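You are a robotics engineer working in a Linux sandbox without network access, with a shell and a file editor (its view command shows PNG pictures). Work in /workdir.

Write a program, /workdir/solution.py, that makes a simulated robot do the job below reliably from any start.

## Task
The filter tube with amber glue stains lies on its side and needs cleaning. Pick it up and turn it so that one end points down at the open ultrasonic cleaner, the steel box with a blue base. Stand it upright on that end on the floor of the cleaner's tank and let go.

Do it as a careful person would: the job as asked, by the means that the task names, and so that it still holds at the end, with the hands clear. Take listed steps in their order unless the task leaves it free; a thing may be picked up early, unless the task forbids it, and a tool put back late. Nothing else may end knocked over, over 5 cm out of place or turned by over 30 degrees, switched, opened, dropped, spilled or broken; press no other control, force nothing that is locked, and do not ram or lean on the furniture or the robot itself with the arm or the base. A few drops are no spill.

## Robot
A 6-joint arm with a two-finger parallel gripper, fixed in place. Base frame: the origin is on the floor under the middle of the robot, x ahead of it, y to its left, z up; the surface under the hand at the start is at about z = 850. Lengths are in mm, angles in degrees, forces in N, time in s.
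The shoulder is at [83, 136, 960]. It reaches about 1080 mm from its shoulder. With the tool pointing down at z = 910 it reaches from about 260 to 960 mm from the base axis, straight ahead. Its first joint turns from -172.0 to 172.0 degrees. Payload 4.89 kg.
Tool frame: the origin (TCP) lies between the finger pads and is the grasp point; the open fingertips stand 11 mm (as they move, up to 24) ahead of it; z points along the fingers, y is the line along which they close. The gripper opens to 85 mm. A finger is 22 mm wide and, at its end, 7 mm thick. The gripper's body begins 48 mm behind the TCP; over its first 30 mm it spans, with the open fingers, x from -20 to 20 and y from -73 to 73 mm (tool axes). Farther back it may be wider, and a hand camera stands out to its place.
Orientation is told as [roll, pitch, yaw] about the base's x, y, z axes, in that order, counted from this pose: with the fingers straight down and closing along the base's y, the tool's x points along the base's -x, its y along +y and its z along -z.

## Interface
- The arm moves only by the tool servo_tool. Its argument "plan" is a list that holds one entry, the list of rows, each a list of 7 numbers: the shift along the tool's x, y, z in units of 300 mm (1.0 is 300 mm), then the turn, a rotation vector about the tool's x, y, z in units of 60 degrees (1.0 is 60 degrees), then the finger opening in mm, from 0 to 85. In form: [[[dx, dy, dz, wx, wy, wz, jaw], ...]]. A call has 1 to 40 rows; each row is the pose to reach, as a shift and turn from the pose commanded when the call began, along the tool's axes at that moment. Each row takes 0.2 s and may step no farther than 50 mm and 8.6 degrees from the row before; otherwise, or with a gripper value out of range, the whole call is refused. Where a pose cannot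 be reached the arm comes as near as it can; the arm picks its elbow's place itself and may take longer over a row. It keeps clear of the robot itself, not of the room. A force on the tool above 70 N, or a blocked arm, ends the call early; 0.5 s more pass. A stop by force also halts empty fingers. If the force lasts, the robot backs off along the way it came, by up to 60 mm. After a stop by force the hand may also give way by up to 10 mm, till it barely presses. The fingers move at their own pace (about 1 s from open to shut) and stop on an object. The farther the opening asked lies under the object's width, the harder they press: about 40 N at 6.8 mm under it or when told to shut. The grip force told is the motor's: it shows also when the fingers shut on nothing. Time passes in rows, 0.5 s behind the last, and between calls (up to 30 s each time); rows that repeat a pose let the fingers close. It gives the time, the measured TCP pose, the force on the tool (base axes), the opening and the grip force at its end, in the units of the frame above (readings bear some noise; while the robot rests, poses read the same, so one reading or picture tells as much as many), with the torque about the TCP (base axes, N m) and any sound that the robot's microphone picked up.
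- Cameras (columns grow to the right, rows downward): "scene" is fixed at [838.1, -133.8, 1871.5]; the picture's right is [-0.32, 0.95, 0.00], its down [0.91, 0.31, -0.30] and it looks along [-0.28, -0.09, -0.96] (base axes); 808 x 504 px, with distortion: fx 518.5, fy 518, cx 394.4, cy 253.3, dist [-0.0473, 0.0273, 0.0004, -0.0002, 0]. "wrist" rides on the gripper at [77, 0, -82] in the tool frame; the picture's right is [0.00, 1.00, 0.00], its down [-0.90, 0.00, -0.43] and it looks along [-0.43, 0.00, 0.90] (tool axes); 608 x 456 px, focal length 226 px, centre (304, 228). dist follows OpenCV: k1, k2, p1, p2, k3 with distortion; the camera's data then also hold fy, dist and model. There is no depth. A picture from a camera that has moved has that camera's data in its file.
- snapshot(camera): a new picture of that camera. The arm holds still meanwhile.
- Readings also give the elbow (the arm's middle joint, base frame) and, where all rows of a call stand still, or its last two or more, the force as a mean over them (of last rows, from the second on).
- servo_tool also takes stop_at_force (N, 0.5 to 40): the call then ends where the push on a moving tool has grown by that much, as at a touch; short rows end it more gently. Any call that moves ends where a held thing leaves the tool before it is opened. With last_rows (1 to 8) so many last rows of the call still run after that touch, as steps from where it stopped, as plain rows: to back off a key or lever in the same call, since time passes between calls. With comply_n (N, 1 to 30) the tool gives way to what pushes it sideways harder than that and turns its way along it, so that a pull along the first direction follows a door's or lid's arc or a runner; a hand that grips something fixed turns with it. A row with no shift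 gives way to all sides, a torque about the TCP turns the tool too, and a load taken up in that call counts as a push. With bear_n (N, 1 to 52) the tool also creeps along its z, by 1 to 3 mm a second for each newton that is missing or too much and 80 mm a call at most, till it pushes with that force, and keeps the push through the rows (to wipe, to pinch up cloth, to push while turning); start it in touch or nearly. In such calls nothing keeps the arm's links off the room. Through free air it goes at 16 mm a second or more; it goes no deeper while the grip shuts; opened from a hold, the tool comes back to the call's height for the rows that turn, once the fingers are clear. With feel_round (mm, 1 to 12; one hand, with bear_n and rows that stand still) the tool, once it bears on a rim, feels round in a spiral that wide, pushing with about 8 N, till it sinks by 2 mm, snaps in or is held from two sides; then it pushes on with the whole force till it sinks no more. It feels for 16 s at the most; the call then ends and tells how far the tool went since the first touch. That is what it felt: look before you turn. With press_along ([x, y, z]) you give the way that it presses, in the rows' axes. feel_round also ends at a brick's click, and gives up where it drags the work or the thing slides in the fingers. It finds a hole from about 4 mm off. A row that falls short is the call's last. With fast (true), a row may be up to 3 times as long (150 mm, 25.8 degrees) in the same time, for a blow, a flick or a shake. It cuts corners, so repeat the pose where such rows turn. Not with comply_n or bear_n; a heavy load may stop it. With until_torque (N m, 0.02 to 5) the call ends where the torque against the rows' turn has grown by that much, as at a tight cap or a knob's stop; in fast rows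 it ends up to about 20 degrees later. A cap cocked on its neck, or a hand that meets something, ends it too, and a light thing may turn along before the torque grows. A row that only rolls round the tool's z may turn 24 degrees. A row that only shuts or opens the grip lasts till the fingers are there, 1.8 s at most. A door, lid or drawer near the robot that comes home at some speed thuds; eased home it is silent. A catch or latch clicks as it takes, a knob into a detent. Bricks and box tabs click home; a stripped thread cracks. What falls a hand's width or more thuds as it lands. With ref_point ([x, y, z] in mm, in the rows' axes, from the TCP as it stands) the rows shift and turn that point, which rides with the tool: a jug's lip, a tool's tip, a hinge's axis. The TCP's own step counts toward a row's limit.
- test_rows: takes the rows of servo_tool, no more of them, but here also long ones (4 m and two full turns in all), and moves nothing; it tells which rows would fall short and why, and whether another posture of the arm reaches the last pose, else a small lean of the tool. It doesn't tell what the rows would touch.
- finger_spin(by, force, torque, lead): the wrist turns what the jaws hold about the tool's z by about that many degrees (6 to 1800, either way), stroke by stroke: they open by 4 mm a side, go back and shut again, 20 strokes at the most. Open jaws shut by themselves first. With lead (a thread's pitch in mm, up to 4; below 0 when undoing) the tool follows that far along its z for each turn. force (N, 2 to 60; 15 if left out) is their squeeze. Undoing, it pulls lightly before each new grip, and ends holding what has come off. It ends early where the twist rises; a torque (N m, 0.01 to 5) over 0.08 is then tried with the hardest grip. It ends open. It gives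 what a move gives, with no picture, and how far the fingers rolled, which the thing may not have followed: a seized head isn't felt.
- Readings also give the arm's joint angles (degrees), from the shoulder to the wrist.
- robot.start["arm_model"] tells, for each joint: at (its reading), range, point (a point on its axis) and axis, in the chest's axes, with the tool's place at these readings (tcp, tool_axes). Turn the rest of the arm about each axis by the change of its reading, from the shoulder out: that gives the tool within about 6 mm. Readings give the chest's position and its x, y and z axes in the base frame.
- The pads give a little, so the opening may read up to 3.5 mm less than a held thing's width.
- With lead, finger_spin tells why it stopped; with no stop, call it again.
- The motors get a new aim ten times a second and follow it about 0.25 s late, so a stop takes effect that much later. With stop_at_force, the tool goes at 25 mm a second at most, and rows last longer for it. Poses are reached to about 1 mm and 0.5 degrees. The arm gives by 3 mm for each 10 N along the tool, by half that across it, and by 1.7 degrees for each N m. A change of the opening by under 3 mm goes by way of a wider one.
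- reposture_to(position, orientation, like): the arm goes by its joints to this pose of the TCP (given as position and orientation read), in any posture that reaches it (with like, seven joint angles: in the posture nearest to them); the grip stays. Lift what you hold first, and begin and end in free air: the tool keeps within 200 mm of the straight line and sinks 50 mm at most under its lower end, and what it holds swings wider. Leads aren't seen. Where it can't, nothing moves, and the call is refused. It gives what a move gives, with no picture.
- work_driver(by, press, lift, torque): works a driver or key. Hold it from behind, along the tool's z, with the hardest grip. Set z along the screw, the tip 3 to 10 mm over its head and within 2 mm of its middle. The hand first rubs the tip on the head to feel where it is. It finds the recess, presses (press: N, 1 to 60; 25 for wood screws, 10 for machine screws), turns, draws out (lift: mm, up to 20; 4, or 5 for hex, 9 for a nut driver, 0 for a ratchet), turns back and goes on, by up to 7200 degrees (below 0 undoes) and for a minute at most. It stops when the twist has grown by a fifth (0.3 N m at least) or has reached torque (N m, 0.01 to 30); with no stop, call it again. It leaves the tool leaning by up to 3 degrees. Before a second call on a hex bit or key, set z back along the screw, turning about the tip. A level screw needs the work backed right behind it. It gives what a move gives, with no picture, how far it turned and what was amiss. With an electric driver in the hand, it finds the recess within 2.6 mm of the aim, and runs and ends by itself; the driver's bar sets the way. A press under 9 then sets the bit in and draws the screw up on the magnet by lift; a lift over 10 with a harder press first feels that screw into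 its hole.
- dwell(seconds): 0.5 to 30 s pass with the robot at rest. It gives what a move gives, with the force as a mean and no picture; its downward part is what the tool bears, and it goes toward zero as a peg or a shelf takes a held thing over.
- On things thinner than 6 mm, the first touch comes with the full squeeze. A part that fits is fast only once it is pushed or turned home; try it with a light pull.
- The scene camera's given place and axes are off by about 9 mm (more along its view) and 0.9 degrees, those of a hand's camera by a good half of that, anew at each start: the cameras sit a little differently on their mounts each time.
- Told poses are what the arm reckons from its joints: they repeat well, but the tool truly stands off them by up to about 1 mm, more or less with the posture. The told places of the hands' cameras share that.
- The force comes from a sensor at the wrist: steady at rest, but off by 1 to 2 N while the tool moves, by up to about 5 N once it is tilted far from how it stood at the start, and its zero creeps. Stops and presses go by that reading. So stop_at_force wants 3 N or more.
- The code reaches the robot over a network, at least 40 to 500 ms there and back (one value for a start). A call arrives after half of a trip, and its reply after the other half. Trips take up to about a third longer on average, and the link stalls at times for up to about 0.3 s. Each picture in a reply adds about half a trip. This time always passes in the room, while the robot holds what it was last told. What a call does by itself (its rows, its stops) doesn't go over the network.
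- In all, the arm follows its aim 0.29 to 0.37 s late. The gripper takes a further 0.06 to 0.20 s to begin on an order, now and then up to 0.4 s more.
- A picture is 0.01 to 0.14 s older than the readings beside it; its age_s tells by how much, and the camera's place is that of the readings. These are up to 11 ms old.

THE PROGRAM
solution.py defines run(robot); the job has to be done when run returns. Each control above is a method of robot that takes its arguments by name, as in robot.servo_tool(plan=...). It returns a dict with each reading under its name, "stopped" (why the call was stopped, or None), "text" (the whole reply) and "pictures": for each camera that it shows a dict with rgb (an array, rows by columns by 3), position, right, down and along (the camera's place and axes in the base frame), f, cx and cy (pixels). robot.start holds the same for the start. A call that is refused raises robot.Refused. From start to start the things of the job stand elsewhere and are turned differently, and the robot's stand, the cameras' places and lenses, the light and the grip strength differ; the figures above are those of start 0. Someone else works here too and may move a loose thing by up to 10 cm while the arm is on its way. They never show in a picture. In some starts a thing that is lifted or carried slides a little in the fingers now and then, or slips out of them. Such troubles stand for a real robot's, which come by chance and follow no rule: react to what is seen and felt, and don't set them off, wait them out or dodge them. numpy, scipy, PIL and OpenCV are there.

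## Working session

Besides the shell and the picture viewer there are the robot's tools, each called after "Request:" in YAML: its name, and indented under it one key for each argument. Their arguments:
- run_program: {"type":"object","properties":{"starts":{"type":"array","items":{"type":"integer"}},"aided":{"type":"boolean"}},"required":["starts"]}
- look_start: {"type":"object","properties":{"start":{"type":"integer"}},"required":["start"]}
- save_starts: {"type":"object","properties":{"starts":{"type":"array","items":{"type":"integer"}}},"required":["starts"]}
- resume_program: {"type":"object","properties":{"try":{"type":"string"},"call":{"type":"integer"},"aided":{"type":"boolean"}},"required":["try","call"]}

Start 0 reads:
clock: 0.0
position: [603.4, 44.2, 1165.6]
orientation: [0.0, 0.0, 0.0]
ft_force: [0.0, 0.0, 0.0]
torque: [0.0, 0.0, 0.0]
width: 85.3
grip_force: 0.0
joint angles: [-9.6, 5.0, 0.0, 81.4, 86.4, 90.0, -9.6]
elbow: [98.3, 1.1, 1383.1]
chest position: [-0.0, -0.1, 960.0]
chest axes: [[1.0, 0.0, 0.0], [0.0, 1.0, 0.0], [0.0, 0.0, 1.0]]
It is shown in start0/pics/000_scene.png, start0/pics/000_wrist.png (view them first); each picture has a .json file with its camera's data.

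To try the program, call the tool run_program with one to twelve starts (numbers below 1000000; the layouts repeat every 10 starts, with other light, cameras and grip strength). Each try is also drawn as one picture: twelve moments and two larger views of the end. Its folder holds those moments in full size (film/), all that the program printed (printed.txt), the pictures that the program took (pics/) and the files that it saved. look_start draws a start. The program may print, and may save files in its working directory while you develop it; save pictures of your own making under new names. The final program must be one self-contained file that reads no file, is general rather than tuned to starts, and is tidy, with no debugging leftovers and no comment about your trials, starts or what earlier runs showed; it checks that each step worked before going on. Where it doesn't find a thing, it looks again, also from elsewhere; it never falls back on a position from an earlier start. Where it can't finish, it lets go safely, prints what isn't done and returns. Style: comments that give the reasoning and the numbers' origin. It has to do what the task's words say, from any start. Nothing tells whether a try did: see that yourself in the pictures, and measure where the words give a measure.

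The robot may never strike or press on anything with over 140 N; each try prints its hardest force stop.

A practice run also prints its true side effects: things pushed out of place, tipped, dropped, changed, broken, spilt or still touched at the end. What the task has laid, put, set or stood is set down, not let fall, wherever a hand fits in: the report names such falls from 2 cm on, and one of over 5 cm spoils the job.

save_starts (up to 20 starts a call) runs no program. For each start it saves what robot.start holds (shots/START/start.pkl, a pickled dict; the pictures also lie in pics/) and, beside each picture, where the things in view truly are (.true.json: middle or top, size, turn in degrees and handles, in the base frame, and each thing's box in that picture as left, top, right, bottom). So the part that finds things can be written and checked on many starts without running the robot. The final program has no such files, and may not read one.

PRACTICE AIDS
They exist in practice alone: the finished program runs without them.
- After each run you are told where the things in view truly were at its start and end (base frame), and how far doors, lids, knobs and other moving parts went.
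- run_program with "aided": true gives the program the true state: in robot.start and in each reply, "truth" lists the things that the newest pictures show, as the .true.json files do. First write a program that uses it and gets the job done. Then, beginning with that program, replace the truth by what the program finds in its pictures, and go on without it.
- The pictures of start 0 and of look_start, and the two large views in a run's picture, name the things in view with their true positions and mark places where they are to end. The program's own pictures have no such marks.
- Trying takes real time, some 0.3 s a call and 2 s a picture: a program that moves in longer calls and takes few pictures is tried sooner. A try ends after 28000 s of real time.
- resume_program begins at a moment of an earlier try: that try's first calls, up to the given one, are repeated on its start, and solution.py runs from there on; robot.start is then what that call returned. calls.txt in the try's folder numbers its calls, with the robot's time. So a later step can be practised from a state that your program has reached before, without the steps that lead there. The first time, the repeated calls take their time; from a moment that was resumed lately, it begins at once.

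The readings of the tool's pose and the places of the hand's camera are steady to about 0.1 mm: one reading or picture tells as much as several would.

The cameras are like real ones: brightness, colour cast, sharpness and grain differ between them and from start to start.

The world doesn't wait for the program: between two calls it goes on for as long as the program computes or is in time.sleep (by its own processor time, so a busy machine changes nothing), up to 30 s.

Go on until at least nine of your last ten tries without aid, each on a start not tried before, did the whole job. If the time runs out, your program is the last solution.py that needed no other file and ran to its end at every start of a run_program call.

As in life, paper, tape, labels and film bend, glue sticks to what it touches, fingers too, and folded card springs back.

```bash
cd /workdir; ls -laR . | head -50; cat start0/pics/*.json
```

```text
.:
total 16
drwxr-xr-x  4 agent agent 4096 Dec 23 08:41 .
drwxr-xr-x 22 root  root  4096 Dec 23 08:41 ..
drwxr-xr-x  2 agent agent 4096 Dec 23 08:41 pics
drwxr-xr-x  3 agent agent 4096 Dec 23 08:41 start0

./pics:
total 8
drwxr-xr-x 2 agent agent 4096 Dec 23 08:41 .
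drwxr-xr-x 4 agent agent 4096 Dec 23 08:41 ..

./start0:
total 12
drwxr-xr-x 3 agent agent 4096 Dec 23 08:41 .
drwxr-xr-x 4 agent agent 4096 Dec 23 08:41 ..
drwxr-xr-x 2 agent agent 4096 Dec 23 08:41 pics

./start0/pics:
total 1108
drwxr-xr-x 2 agent agent   4096 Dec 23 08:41 .
drwxr-xr-x 3 agent agent   4096 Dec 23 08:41 ..
-rw-r--r-- 1 agent agent    275 Jan  1  1970 000_scene.json
-rw-r--r-- 1 agent agent 714712 Jan  1  1970 000_scene.png
-rw-r--r-- 1 agent agent    190 Jan  1  1970 000_wrist.json
-rw-r--r-- 1 agent agent 399737 Jan  1  1970 000_wrist.png
{"position": [838.1, -133.8, 1871.5], "right": [-0.3194, 0.9476, 0.0], "down": [0.9054, 0.3052, -0.2953], "along": [-0.2799, -0.0943, -0.9554], "f": 518.5, "cx": 394.4, "cy": 253.3, "fy": 518.0, "dist": [-0.0473, 0.0273, 0.0004, -0.0002, 0], "model": "radial", "age_s": 0.13}{"position": [526.2, 43.7, 1246.9], "right": [0.0001, 1.0, 0.0019], "down": [0.902, -0.0009, 0.4317], "along": [0.4317, 0.0017, -0.902], "f": 226.0, "cx": 304.0, "cy": 228.0, "age_s": 0.126}
```

View /workdir/start0/pics/000_scene.png

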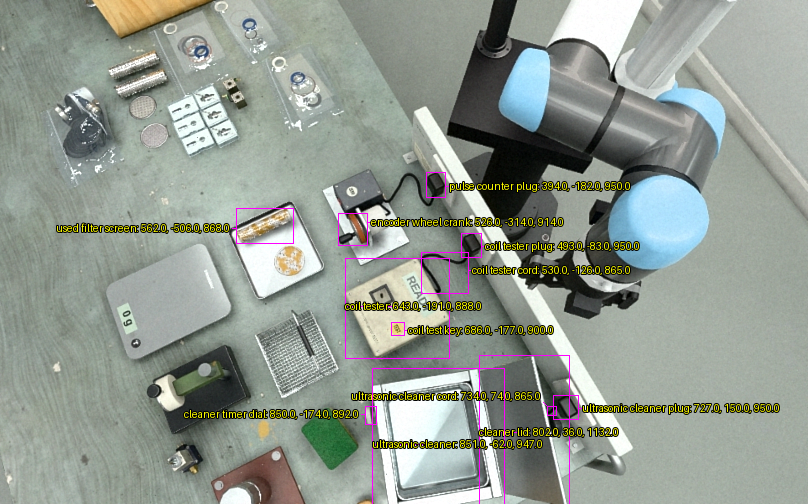

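View /workdir/start0/pics/000_wrist.png

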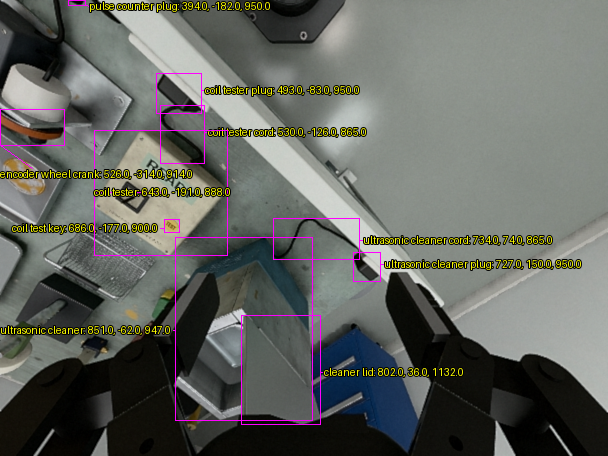

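Request:
save_starts:
  starts: [0,1,2,3,4,5,6,7,8,9,10,11,12,13,14,15,16,17,18,19]

```text
shots/0: start.pkl, pics/000_scene.true.json, pics/000_wrist.true.json
shots/1: start.pkl, pics/000_scene.true.json, pics/000_wrist.true.json
shots/2: start.pkl, pics/000_scene.true.json, pics/000_wrist.true.json
shots/3: start.pkl, pics/000_scene.true.json, pics/000_wrist.true.json
shots/4: start.pkl, pics/000_scene.true.json, pics/000_wrist.true.json
shots/5: start.pkl, pics/000_scene.true.json, pics/000_wrist.true.json
shots/6: start.pkl, pics/000_scene.true.json, pics/000_wrist.true.json
shots/7: start.pkl, pics/000_scene.true.json, pics/000_wrist.true.json
shots/8: start.pkl, pics/000_scene.true.json, pics/000_wrist.true.json
shots/9: start.pkl, pics/000_scene.true.json, pics/000_wrist.true.json
shots/10: start.pkl, pics/000_scene.true.json, pics/000_wrist.true.json
shots/11: start.pkl, pics/000_scene.true.json, pics/000_wrist.true.json
shots/12: start.pkl, pics/000_scene.true.json, pics/000_wrist.true.json
shots/13: start.pkl, pics/000_scene.true.json, pics/000_wrist.true.json
shots/14: start.pkl, pics/000_scene.true.json, pics/000_wrist.true.json
shots/15: start.pkl, pics/000_scene.true.json, pics/000_wrist.true.json
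shots/16: start.pkl, pics/000_scene.true.json, pics/000_wrist.true.json
shots/17: start.pkl, pics/000_scene.true.json, pics/000_wrist.true.json
shots/18: start.pkl, pics/000_scene.true.json, pics/000_wrist.true.json
shots/19: start.pkl, pics/000_scene.true.json, pics/000_wrist.true.json
```

```bash
cd /workdir; ls -R shots/0; cat shots/0/pics/000_scene.true.json; echo; python3 -c "
import pickle
d=pickle.load(open('shots/0/start.pkl','rb'))
for k,v in d.items():
    if k!='pictures': print(k, v)
for k,v in d['pictures'].items():
    print(k,{a:(b if a!='rgb' else b.shape) for a,b in v.items()})
"; nproc; free -g; python3 -V; pip list 2>/dev/null
```

```text
shots/0:
pics
start.pkl

shots/0/pics:
000_scene.json
000_scene.png
000_scene.true.json
000_wrist.json
000_wrist.png
000_wrist.true.json
{"time_s": 0.0, "things": [{"name": "used filter screen", "centre": [562.0, -506.0, 868.0], "size": [29.0, 29.0, 114.0], "yaw": 45.0, "tilt": 90, "foot_top_z": [851.0, 885.0], "box": [236, 208, 293, 243]}, {"name": "cleaner lid", "centre": [802.0, 36.0, 1132.0], "handles": [[785.0, 68.0, 1174.0]], "moves": "turns", "axis": [-0.89, -0.45, 0.0], "pivot": [813.0, 15.0, 1047.0], "now": 105.0, "shut_open": [0.0, 105.0], "box": [479, 355, 569, 508]}, {"name": "ultrasonic cleaner plug", "centre": [727.0, 150.0, 950.0], "size": [36.0, 40.0, 43.0], "yaw": 45.0, "tilt": 90, "foot_top_z": [930.0, 970.0], "box": [553, 395, 578, 419]}, {"name": "coil tester plug", "centre": [493.0, -83.0, 950.0], "size": [36.0, 40.0, 43.0], "yaw": 45.0, "tilt": 90, "foot_top_z": [930.0, 970.0], "box": [461, 233, 481, 257]}, {"name": "ultrasonic cleaner cord", "centre": [734.0, 74.0, 865.0], "corners": [[731.0, 142.0, 914.0], [759.0, -13.0, 880.0], [772.0, -4.0, 866.0], [745.0, 140.0, 867.0]], "top_z": 920.0, "box":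 [547, 406, 556, 415]}, {"name": "coil tester cord", "centre": [530.0, -126.0, 865.0], "corners": [[501.0, -91.0, 892.0], [522.0, -175.0, 853.0], [586.0, -134.0, 875.0], [584.0, -123.0, 865.0]], "top_z": 920.0, "box": [421, 252, 468, 293]}, {"name": "coil test key", "centre": [686.0, -177.0, 900.0], "handles": [[686.0, -177.0, 901.0]], "moves": "slides", "axis": [0.0, 0.0, -1.0], "now": -0.0, "shut_open": [0.0, 2.0], "box": [391, 322, 404, 335]}, {"name": "ultrasonic cleaner", "centre": [851.0, -62.0, 947.0], "size": [190.0, 170.0, 194.0], "yaw": 27.0, "tilt": 0, "foot_top_z": [850.0, 1044.0], "box": [372, 368, 504, 516]}, {"name": "coil tester", "centre": [643.0, -191.0, 888.0], "size": [140.0, 160.0, 77.0], "yaw": 45.0, "tilt": 0, "foot_top_z": [850.0, 927.0], "box": [345, 258, 449, 358]}, {"name": "pulse counter plug", "centre": [394.0, -182.0, 950.0], "size": [36.0, 40.0, 43.0], "yaw": 45.0, "tilt": 90, "foot_top_z": [930.0, 970.0], "box": [426, 172, 445, 197]}, {"name": "cleaner timer dial", "centre": [850.0, -174.0, 892.0], "handles": [[851.0, -177.0, 892.0]], "moves": "turns", "axis": [-0.45, 0.89, 0.0], "pivot": [843.0, -162.0, 892.0], "now": 0.0, "shut_open": [0.0, 180.0], "box": [365, 406, 376, 424]}, {"name": "encoder wheel crank", "centre": [526.0, -314.0, 914.0], "handles": [[544.0, -332.0, 893.0]], "moves": "turns", "axis": [-0.71, 0.71, 0.0], "pivot": [517.0, -305.0, 916.0], "now": 0.0, "shut_open": [0.0, 360.0], "box": [338, 213, 367, 245]}]}
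stopped None
text clock: 0.0
position: [603.4, 44.2, 1165.6]
orientation: [0.0, 0.0, 0.0]
ft_force: [0.0, 0.0, 0.0]
torque: [0.0, 0.0, 0.0]
width: 85.3
grip_force: 0.0
joint angles: [-9.6, 5.0, 0.0, 81.4, 86.4, 90.0, -9.6]
elbow: [98.3, 1.1, 1383.1]
chest position: [-0.0, -0.1, 960.0]
chest axes: [[1.0, 0.0, 0.0], [0.0, 1.0, 0.0], [0.0, 0.0, 1.0]]
clock 0.0
position [603.4, 44.2, 1165.6]
orientation [0.0, 0.0, 0.0]
ft_force [0.0, 0.0, 0.0]
torque [0.0, 0.0, 0.0]
width 85.3
grip_force 0.0
joint angles [-9.6, 5.0, 0.0, 81.4, 86.4, 90.0, -9.6]
elbow [98.3, 1.1, 1383.1]
chest position [-0.0, -0.1, 960.0]
chest axes [[1.0, 0.0, 0.0], [0.0, 1.0, 0.0], [0.0, 0.0, 1.0]]
arm_model {'at': [-9.6, 5.03, 0.0, 81.41, 86.41, 89.96, -9.61], 'range': [[-170.0, 170.0], [-95.0, 112.0], [0.0, 0.0], [2.0, 164.0], [-66.0, 273.0], [-170.0, 170.0], [-175.0, 175.0]], 'point': [[60.0, 0.0, 0.0], [83.0, 136.1, 0.0], [83.0, 136.1, 0.0], [97.9, 0.7, 423.4], [483.7, -64.6, 447.7], [504.9, 60.7, 447.7], [603.4, 44.1, 347.7]], 'axis': [[0.0, 0.0, 1.0], [0.1668, 0.986, 0.0], [0.0, 0.0, 0.0], [0.1668, 0.986, 0.0], [-0.1668, -0.986, 0.0], [-0.986, 0.1668, 0.0005], [-0.0004, 0.0007, -1.0]], 'slides': [False, False, False, False, False, False, False], 'tcp': [603.4, 44.2, 205.6], 'tool_axes': [[-1.0, -0.0001, 0.0004], [-0.0001, 1.0, 0.0007], [-0.0004, 0.0007, -1.0]]}
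scene {'position': array([ 838.1, -133.8, 1871.5]), 'right': array([-0.3194,  0.9476,  0.    ]), 'down': array([ 0.9054,  0.3052, -0.2953]), 'along': array([-0.2799, -0.0943, -0.9554]), 'f': 518.5, 'cx': 394.4, 'cy': 253.3, 'fy': 518.0, 'dist': array([-0.0473,  0.0273,  0.0004, -0.0002,  0.    ]), 'model': 'radial', 'age_s': 0.13, 'rgb': (504, 808, 3)}
wrist {'position': array([ 526.2,   43.7, 1246.9]), 'right': array([1.0e-04, 1.0e+00, 1.9e-03]), 'down': array([ 9.020e-01, -9.000e-04,  4.317e-01]), 'along': array([ 0.4317,  0.0017, -0.902 ]), 'f': 226.0, 'cx': 304.0, 'cy': 228.0, 'age_s': 0.126, 'rgb': (456, 608, 3)}
2
               total        used        free      shared  buff/cache   available
Mem:               3           0           3           0           0           3
Swap:              0           0           0
Python 3.13.15
```

```bash
cd /workdir; python3 -c "
import pickle, json, numpy as np
from PIL import Image
for s in range(20):
    d=pickle.load(open(f'shots/{s}/start.pkl','rb'))
    t={}
    for c in ('scene','wrist'):
        for x in json.load(open(f'shots/{s}/pics/000_{c}.true.json'))['things']: t.setdefault(x['name'],x)
    print(s,d['position'],d['orientation'],d['joint angles'],d['pictures']['scene']['position'], d['chest position'])
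    for n in ('used filter screen','ultrasonic cleaner','cleaner lid'):
        print('    ',n,{k:v for k,v in t.get(n,{}).items() if k not in('name','moves','shut_open')})
ims=[Image.open(f'shots/{s}/pics/000_scene.png') for s in range(20)]
for k in range(5):
    W=Image.new('RGB',(1616,1008))
    for i in range(4): W.paste(ims[4*k+i],((i%2)*808,(i//2)*504))
    W.save(f'/tmp/sc{k}.png')
"; python3 -c "import cv2, scipy, numpy; print(cv2.__version__, scipy.__version__, numpy.__version__)"
```

```text
0 [603.4, 44.2, 1165.6] [0.0, 0.0, 0.0] [-9.6, 5.0, 0.0, 81.4, 86.4, 90.0, -9.6] [ 838.1 -133.8 1871.5] [-0.0, -0.1, 960.0]
     used filter screen {'centre': [562.0, -506.0, 868.0], 'size': [29.0, 29.0, 114.0], 'yaw': 45.0, 'tilt': 90, 'foot_top_z': [851.0, 885.0], 'box': [236, 208, 293, 243]}
     ultrasonic cleaner {'centre': [851.0, -62.0, 947.0], 'size': [190.0, 170.0, 194.0], 'yaw': 27.0, 'tilt': 0, 'foot_top_z': [850.0, 1044.0], 'box': [372, 368, 504, 516]}
     cleaner lid {'centre': [802.0, 36.0, 1132.0], 'handles': [[785.0, 68.0, 1174.0]], 'axis': [-0.89, -0.45, 0.0], 'pivot': [813.0, 15.0, 1047.0], 'now': 105.0, 'box': [479, 355, 569, 508]}
1 [460.1, 115.1, 1235.8] [0.0, -0.1, 0.0] [-2.7, -11.5, 0.0, 86.6, 75.1, 90.0, -2.7] [ 718.7 -489.6 1878. ] [-0.1, 0.1, 960.1]
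     used filter screen {'centre': [526.0, -542.0, 868.0], 'size': [29.0, 29.0, 114.0], 'yaw': 45.0, 'tilt': 90, 'foot_top_z': [851.0, 885.0], 'box': [288, 393, 312, 453]}
     ultrasonic cleaner {}
     cleaner lid {}
2 [480.6, -210.8, 1240.0] [-0.1, 0.0, 0.0] [-43.2, -3.9, 0.0, 79.5, 75.6, 90.0, -43.2] [ 800.5   15.8 2282.4] [0.1, 0.0, 959.9]
     used filter screen {'centre': [805.0, -561.0, 868.0], 'size': [29.0, 29.0, 114.0], 'yaw': 90.0, 'tilt': 90, 'foot_top_z': [851.0, 885.0], 'box': [198, 201, 244, 243]}
     ultrasonic cleaner {'centre': [620.0, 18.0, 947.0], 'size': [190.0, 170.0, 194.0], 'yaw': 145.0, 'tilt': 0, 'foot_top_z': [850.0, 1044.0], 'box': [408, 293, 522, 396]}
     cleaner lid {'centre': [556.0, -72.0, 1132.0], 'handles': [[536.0, -101.0, 1174.0]], 'axis': [0.82, -0.58, 0.0], 'pivot': [570.0, -52.0, 1047.0], 'now': 105.0, 'box': [410, 247, 514, 305]}
3 [557.5, -53.8, 1160.7] [-0.1, 0.0, 0.0] [-21.7, -1.3, 0.0, 88.6, 87.4, 90.1, -21.7] [ 833.1  -39.6 1858.9] [-0.1, 0.1, 960.0]
     used filter screen {'centre': [455.0, -542.0, 868.0], 'size': [29.0, 29.0, 114.0], 'yaw': 45.0, 'tilt': 90, 'foot_top_z': [851.0, 885.0], 'box': [247, 180, 295, 206]}
     ultrasonic cleaner {'centre': [788.0, -30.0, 947.0], 'size': [190.0, 170.0, 194.0], 'yaw': 45.0, 'tilt': 0, 'foot_top_z': [850.0, 1044.0], 'box': [343, 342, 477, 490]}
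     cleaner lid {'centre': [709.0, 48.0, 1132.0], 'handles': [[683.0, 73.0, 1174.0]], 'axis': [-0.7, -0.71, 0.0], 'pivot': [726.0, 30.0, 1047.0], 'now': 105.0, 'box': [435, 314, 529, 447]}
4 [458.3, 122.9, 1257.3] [0.0, 0.0, 0.0] [-1.6, -10.6, 0.0, 82.5, 71.9, 90.0, -1.6] [ 337.5 -424.5 1885.5] [-0.1, 0.0, 960.0]
     used filter screen {'centre': [491.0, -506.0, 868.0], 'size': [29.0, 29.0, 114.0], 'yaw': 45.0, 'tilt': 90, 'foot_top_z': [851.0, 885.0], 'box': [438, 378, 487, 392]}
     ultrasonic cleaner {}
     cleaner lid {}
5 [360.5, -308.2, 1256.1] [0.0, 0.0, 0.0] [-63.9, -8.8, 0.0, 81.2, 72.5, 90.0, -63.9] [ 864.7 -195.7 1868.5] [-0.1, -0.1, 960.0]
     used filter screen {'centre': [491.0, -506.0, 868.0], 'size': [29.0, 29.0, 114.0], 'yaw': 45.0, 'tilt': 90, 'foot_top_z': [851.0, 885.0], 'box': [200, 226, 260, 279]}
     ultrasonic cleaner {}
     cleaner lid {}
6 [483.3, 103.2, 1247.9] [0.1, 0.0, 0.0] [-4.3, -8.4, 0.0, 82.2, 73.8, 89.9, -4.3] [ 781.4  564.5 1899.2] [0.1, -0.1, 960.0]
     used filter screen {'centre': [805.0, 39.0, 868.0], 'size': [29.0, 29.0, 114.0], 'yaw': 90.0, 'tilt': 90, 'foot_top_z': [851.0, 885.0], 'box': [238, 201, 288, 237]}
     ultrasonic cleaner {}
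     cleaner lid {}
7 [536.3, -163.2, 1166.6] [0.0, -0.1, -0.1] [-34.4, -0.9, 0.0, 87.4, 86.6, 90.0, -34.3] [ 838.7 -445.8 1828.2] [-0.0, 0.1, 960.0]
     used filter screen {'centre': [561.0, -506.0, 868.0], 'size': [29.0, 29.0, 114.0], 'yaw': 45.0, 'tilt': 90, 'foot_top_z': [851.0, 885.0], 'box': [233, 367, 263, 443]}
     ultrasonic cleaner {'centre': [779.0, -49.0, 947.0], 'size': [190.0, 170.0, 194.0], 'yaw': 41.0, 'tilt': 0, 'foot_top_z': [850.0, 1044.0], 'box': [485, 218, 643, 374]}
     cleaner lid {'centre': [707.0, 35.0, 1132.0], 'handles': [[683.0, 62.0, 1174.0]], 'axis': [-0.76, -0.65, 0.0], 'pivot': [723.0, 16.0, 1047.0], 'now': 105.0, 'box': [515, 125, 682, 230]}
8 [470.8, 57.1, 1250.4] [-0.1, -0.1, 0.1] [-10.9, -11.2, 0.0, 84.1, 73.0, 90.1, -11.0] [ 716.3  232.8 1921.9] [0.0, 0.0, 959.9]
     used filter screen {'centre': [705.0, -61.0, 868.0], 'size': [29.0, 29.0, 114.0], 'yaw': 90.0, 'tilt': 90, 'foot_top_z': [851.0, 885.0], 'box': [197, 360, 220, 434]}
     ultrasonic cleaner {}
     cleaner lid {}
9 [258.8, 397.3, 1193.6] [0.0, 0.0, 0.0] [45.9, -8.7, 0.0, 90.6, 81.8, 90.0, 45.9] [ 368.8  396.6 1946.8] [-0.0, 0.1, 960.1]
     used filter screen {'centre': [754.0, 385.0, 868.0], 'size': [29.0, 29.0, 114.0], 'yaw': 135.0, 'tilt': 90, 'foot_top_z': [851.0, 885.0], 'box': [501, 93, 528, 155]}
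     ultrasonic cleaner {'centre': [248.0, 643.0, 947.0], 'size': [190.0, 170.0, 194.0], 'yaw': -153.0, 'tilt': 0, 'foot_top_z': [850.0, 1044.0], 'box': [166, 197, 305, 328]}
     cleaner lid {'centre': [295.0, 551.0, 1134.0], 'handles': [[310.0, 523.0, 1178.0]], 'axis': [0.89, 0.45, 0.0], 'pivot': [287.0, 567.0, 1047.0], 'now': 100.0, 'box': [263, 199, 299, 337]}
10 [540.2, -107.7, 1210.0] [0.0, 0.0, 0.0] [-28.4, -1.7, 0.0, 81.8, 80.1, 90.0, -28.4] [ 484.3 -168.6 1878.2] [0.1, -0.1, 960.1]
     used filter screen {'centre': [561.0, -506.0, 868.0], 'size': [29.0, 29.0, 114.0], 'yaw': 45.0, 'tilt': 90, 'foot_top_z': [851.0, 885.0], 'box': [538, 205, 575, 277]}
     ultrasonic cleaner {'centre': [851.0, -62.0, 947.0], 'size': [190.0, 170.0, 194.0], 'yaw': 27.0, 'tilt': 0, 'foot_top_z': [850.0, 1044.0], 'box': [104, 78, 307, 273]}
     cleaner lid {'centre': [802.0, 36.0, 1132.0], 'handles': [[785.0, 68.0, 1174.0]], 'axis': [-0.89, -0.45, 0.0], 'pivot': [813.0, 14.0, 1047.0], 'now': 105.0, 'box': [15, 154, 205, 256]}
11 [378.2, -356.0, 1166.6] [0.0, 0.0, 0.0] [-64.5, -4.4, 0.0, 90.8, 86.4, 90.0, -64.5] [1028.1 -401.  2160.2] [-0.1, 0.1, 960.0]
     used filter screen {'centre': [526.0, -542.0, 868.0], 'size': [29.0, 29.0, 114.0], 'yaw': 45.0, 'tilt': 90, 'foot_top_z': [851.0, 885.0], 'box': [239, 273, 279, 325]}
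     ultrasonic cleaner {}
     cleaner lid {}
12 [473.9, -25.3, 1256.0] [0.0, 0.0, 0.0] [-22.3, -10.9, 0.0, 83.0, 72.0, 90.0, -22.4] [ 5.8390e+02 -7.0000e-01  1.9388e+03] [0.2, 0.0, 960.1]
     used filter screen {'centre': [805.0, -561.0, 868.0], 'size': [29.0, 29.0, 114.0], 'yaw': 90.0, 'tilt': 90, 'foot_top_z': [851.0, 885.0], 'box': [258, 141, 309, 157]}
     ultrasonic cleaner {'centre': [620.0, 18.0, 947.0], 'size': [190.0, 170.0, 194.0], 'yaw': 145.0, 'tilt': 0, 'foot_top_z': [850.0, 1044.0], 'box': [302, 328, 446, 472]}
     cleaner lid {'centre': [556.0, -72.0, 1132.0], 'handles': [[536.0, -102.0, 1174.0]], 'axis': [0.82, -0.58, 0.0], 'pivot': [570.0, -52.0, 1047.0], 'now': 105.0, 'box': [356, 291, 456, 382]}
13 [514.6, -244.5, 1171.9] [0.0, 0.0, 0.0] [-43.3, 1.0, 0.0, 84.8, 85.8, 90.0, -43.3] [ 814.   -63.1 1870.7] [-0.0, 0.0, 960.0]
     used filter screen {'centre': [455.0, -542.0, 868.0], 'size': [29.0, 29.0, 114.0], 'yaw': 45.0, 'tilt': 90, 'foot_top_z': [851.0, 885.0], 'box': [253, 189, 303, 216]}
     ultrasonic cleaner {'centre': [788.0, -30.0, 947.0], 'size': [190.0, 170.0, 194.0], 'yaw': 46.0, 'tilt': 0, 'foot_top_z': [850.0, 1044.0], 'box': [357, 359, 495, 512]}
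     cleaner lid {'centre': [709.0, 48.0, 1132.0], 'handles': [[683.0, 73.0, 1174.0]], 'axis': [-0.7, -0.71, 0.0], 'pivot': [726.0, 31.0, 1047.0], 'now': 105.0, 'box': [450, 334, 552, 467]}
14 [506.4, 68.8, 1247.7] [0.0, 0.0, 0.0] [-8.5, -6.2, 0.0, 80.3, 74.2, 90.0, -8.5] [ 467.8 -310.1 1917.6] [0.1, -0.0, 960.0]
     used filter screen {'centre': [491.0, -506.0, 868.0], 'size': [29.0, 29.0, 114.0], 'yaw': 45.0, 'tilt': 90, 'foot_top_z': [851.0, 885.0], 'box': [422, 379, 468, 397]}
     ultrasonic cleaner {}
     cleaner lid {'centre': [904.0, 100.0, 1132.0], 'handles': [[927.0, 127.0, 1174.0]], 'axis': [-0.75, 0.66, 0.0], 'pivot': [888.0, 82.0, 1047.0], 'now': 105.0, 'box': [396, 30, 484, 99]}
15 [554.1, -83.8, 1208.1] [0.0, 0.0, 0.0] [-25.2, -0.5, 0.0, 81.0, 80.4, 90.0, -25.2] [ 341.7   64.6 2212.3] [0.1, 0.0, 960.1]
     used filter screen {'centre': [491.0, -506.0, 868.0], 'size': [29.0, 29.0, 114.0], 'yaw': 45.0, 'tilt': 90, 'foot_top_z': [851.0, 885.0], 'box': [475, 167, 498, 220]}
     ultrasonic cleaner {'centre': [794.0, -22.0, 947.0], 'size': [190.0, 170.0, 194.0], 'yaw': 76.0, 'tilt': 0, 'foot_top_z': [850.0, 1044.0], 'box': [147, 198, 297, 343]}
     cleaner lid {'centre': [687.0, 4.0, 1132.0], 'handles': [[652.0, 13.0, 1174.0]], 'axis': [-0.24, -0.97, 0.0], 'pivot': [711.0, -2.0, 1047.0], 'now': 105.0, 'box': [189, 258, 283, 330]}
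16 [365.5, 424.8, 1196.3] [0.1, 0.0, 0.1] [39.4, 2.3, 0.0, 79.9, 82.2, 89.9, 39.3] [ 437.2  501.5 1919.7] [0.0, 0.0, 960.0]
     used filter screen {'centre': [805.0, 39.0, 868.0], 'size': [29.0, 29.0, 114.0], 'yaw': 90.0, 'tilt': 90, 'foot_top_z': [851.0, 885.0], 'box': [427, 134, 469, 179]}
     ultrasonic cleaner {}
     cleaner lid {}
17 [503.3, -126.8, 1230.4] [0.0, 0.0, 0.0] [-32.8, -5.4, 0.0, 82.2, 76.8, 90.0, -32.8] [ 568.7 -166.5 1892.8] [-0.1, 0.1, 960.1]
     used filter screen {'centre': [561.0, -506.0, 868.0], 'size': [29.0, 29.0, 114.0], 'yaw': 45.0, 'tilt': 90, 'foot_top_z': [851.0, 885.0], 'box': [425, 103, 465, 157]}
     ultrasonic cleaner {'centre': [779.0, -49.0, 947.0], 'size': [190.0, 170.0, 194.0], 'yaw': 41.0, 'tilt': 0, 'foot_top_z': [850.0, 1044.0], 'box': [187, 253, 342, 394]}
     cleaner lid {'centre': [707.0, 35.0, 1132.0], 'handles': [[683.0, 62.0, 1174.0]], 'axis': [-0.76, -0.65, 0.0], 'pivot': [723.0, 16.0, 1047.0], 'now': 105.0, 'box': [202, 347, 329, 451]}
18 [321.3, 348.0, 1250.9] [0.0, 0.1, 0.0] [35.1, -8.3, 0.0, 81.6, 73.3, 90.0, 35.1] [ 743.4  -41.1 1869.2] [-0.1, 0.1, 960.1]
     used filter screen {'centre': [705.0, -61.0, 868.0], 'size': [29.0, 29.0, 114.0], 'yaw': 90.0, 'tilt': 90, 'foot_top_z': [851.0, 885.0], 'box': [346, 392, 391, 440]}
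     ultrasonic cleaner {}
     cleaner lid {'centre': [462.0, 573.0, 1132.0], 'handles': [[427.0, 579.0, 1174.0]], 'axis': [-0.18, -0.98, 0.0], 'pivot': [486.0, 569.0, 1047.0], 'now': 105.0, 'box': [462, 49, 533, 151]}
19 [560.1, 14.1, 1194.1] [0.0, 0.0, 0.0] [-13.9, -0.9, 0.0, 83.4, 82.5, 90.0, -13.9] [ 387.5  529.1 1954.1] [-0.0, -0.0, 959.9]
     used filter screen {'centre': [754.0, 385.0, 868.0], 'size': [29.0, 29.0, 114.0], 'yaw': 135.0, 'tilt': 90, 'foot_top_z': [851.0, 885.0], 'box': [164, 184, 230, 236]}
     ultrasonic cleaner {}
     cleaner lid {}
4.12.0 1.16.1 2.3.5
```

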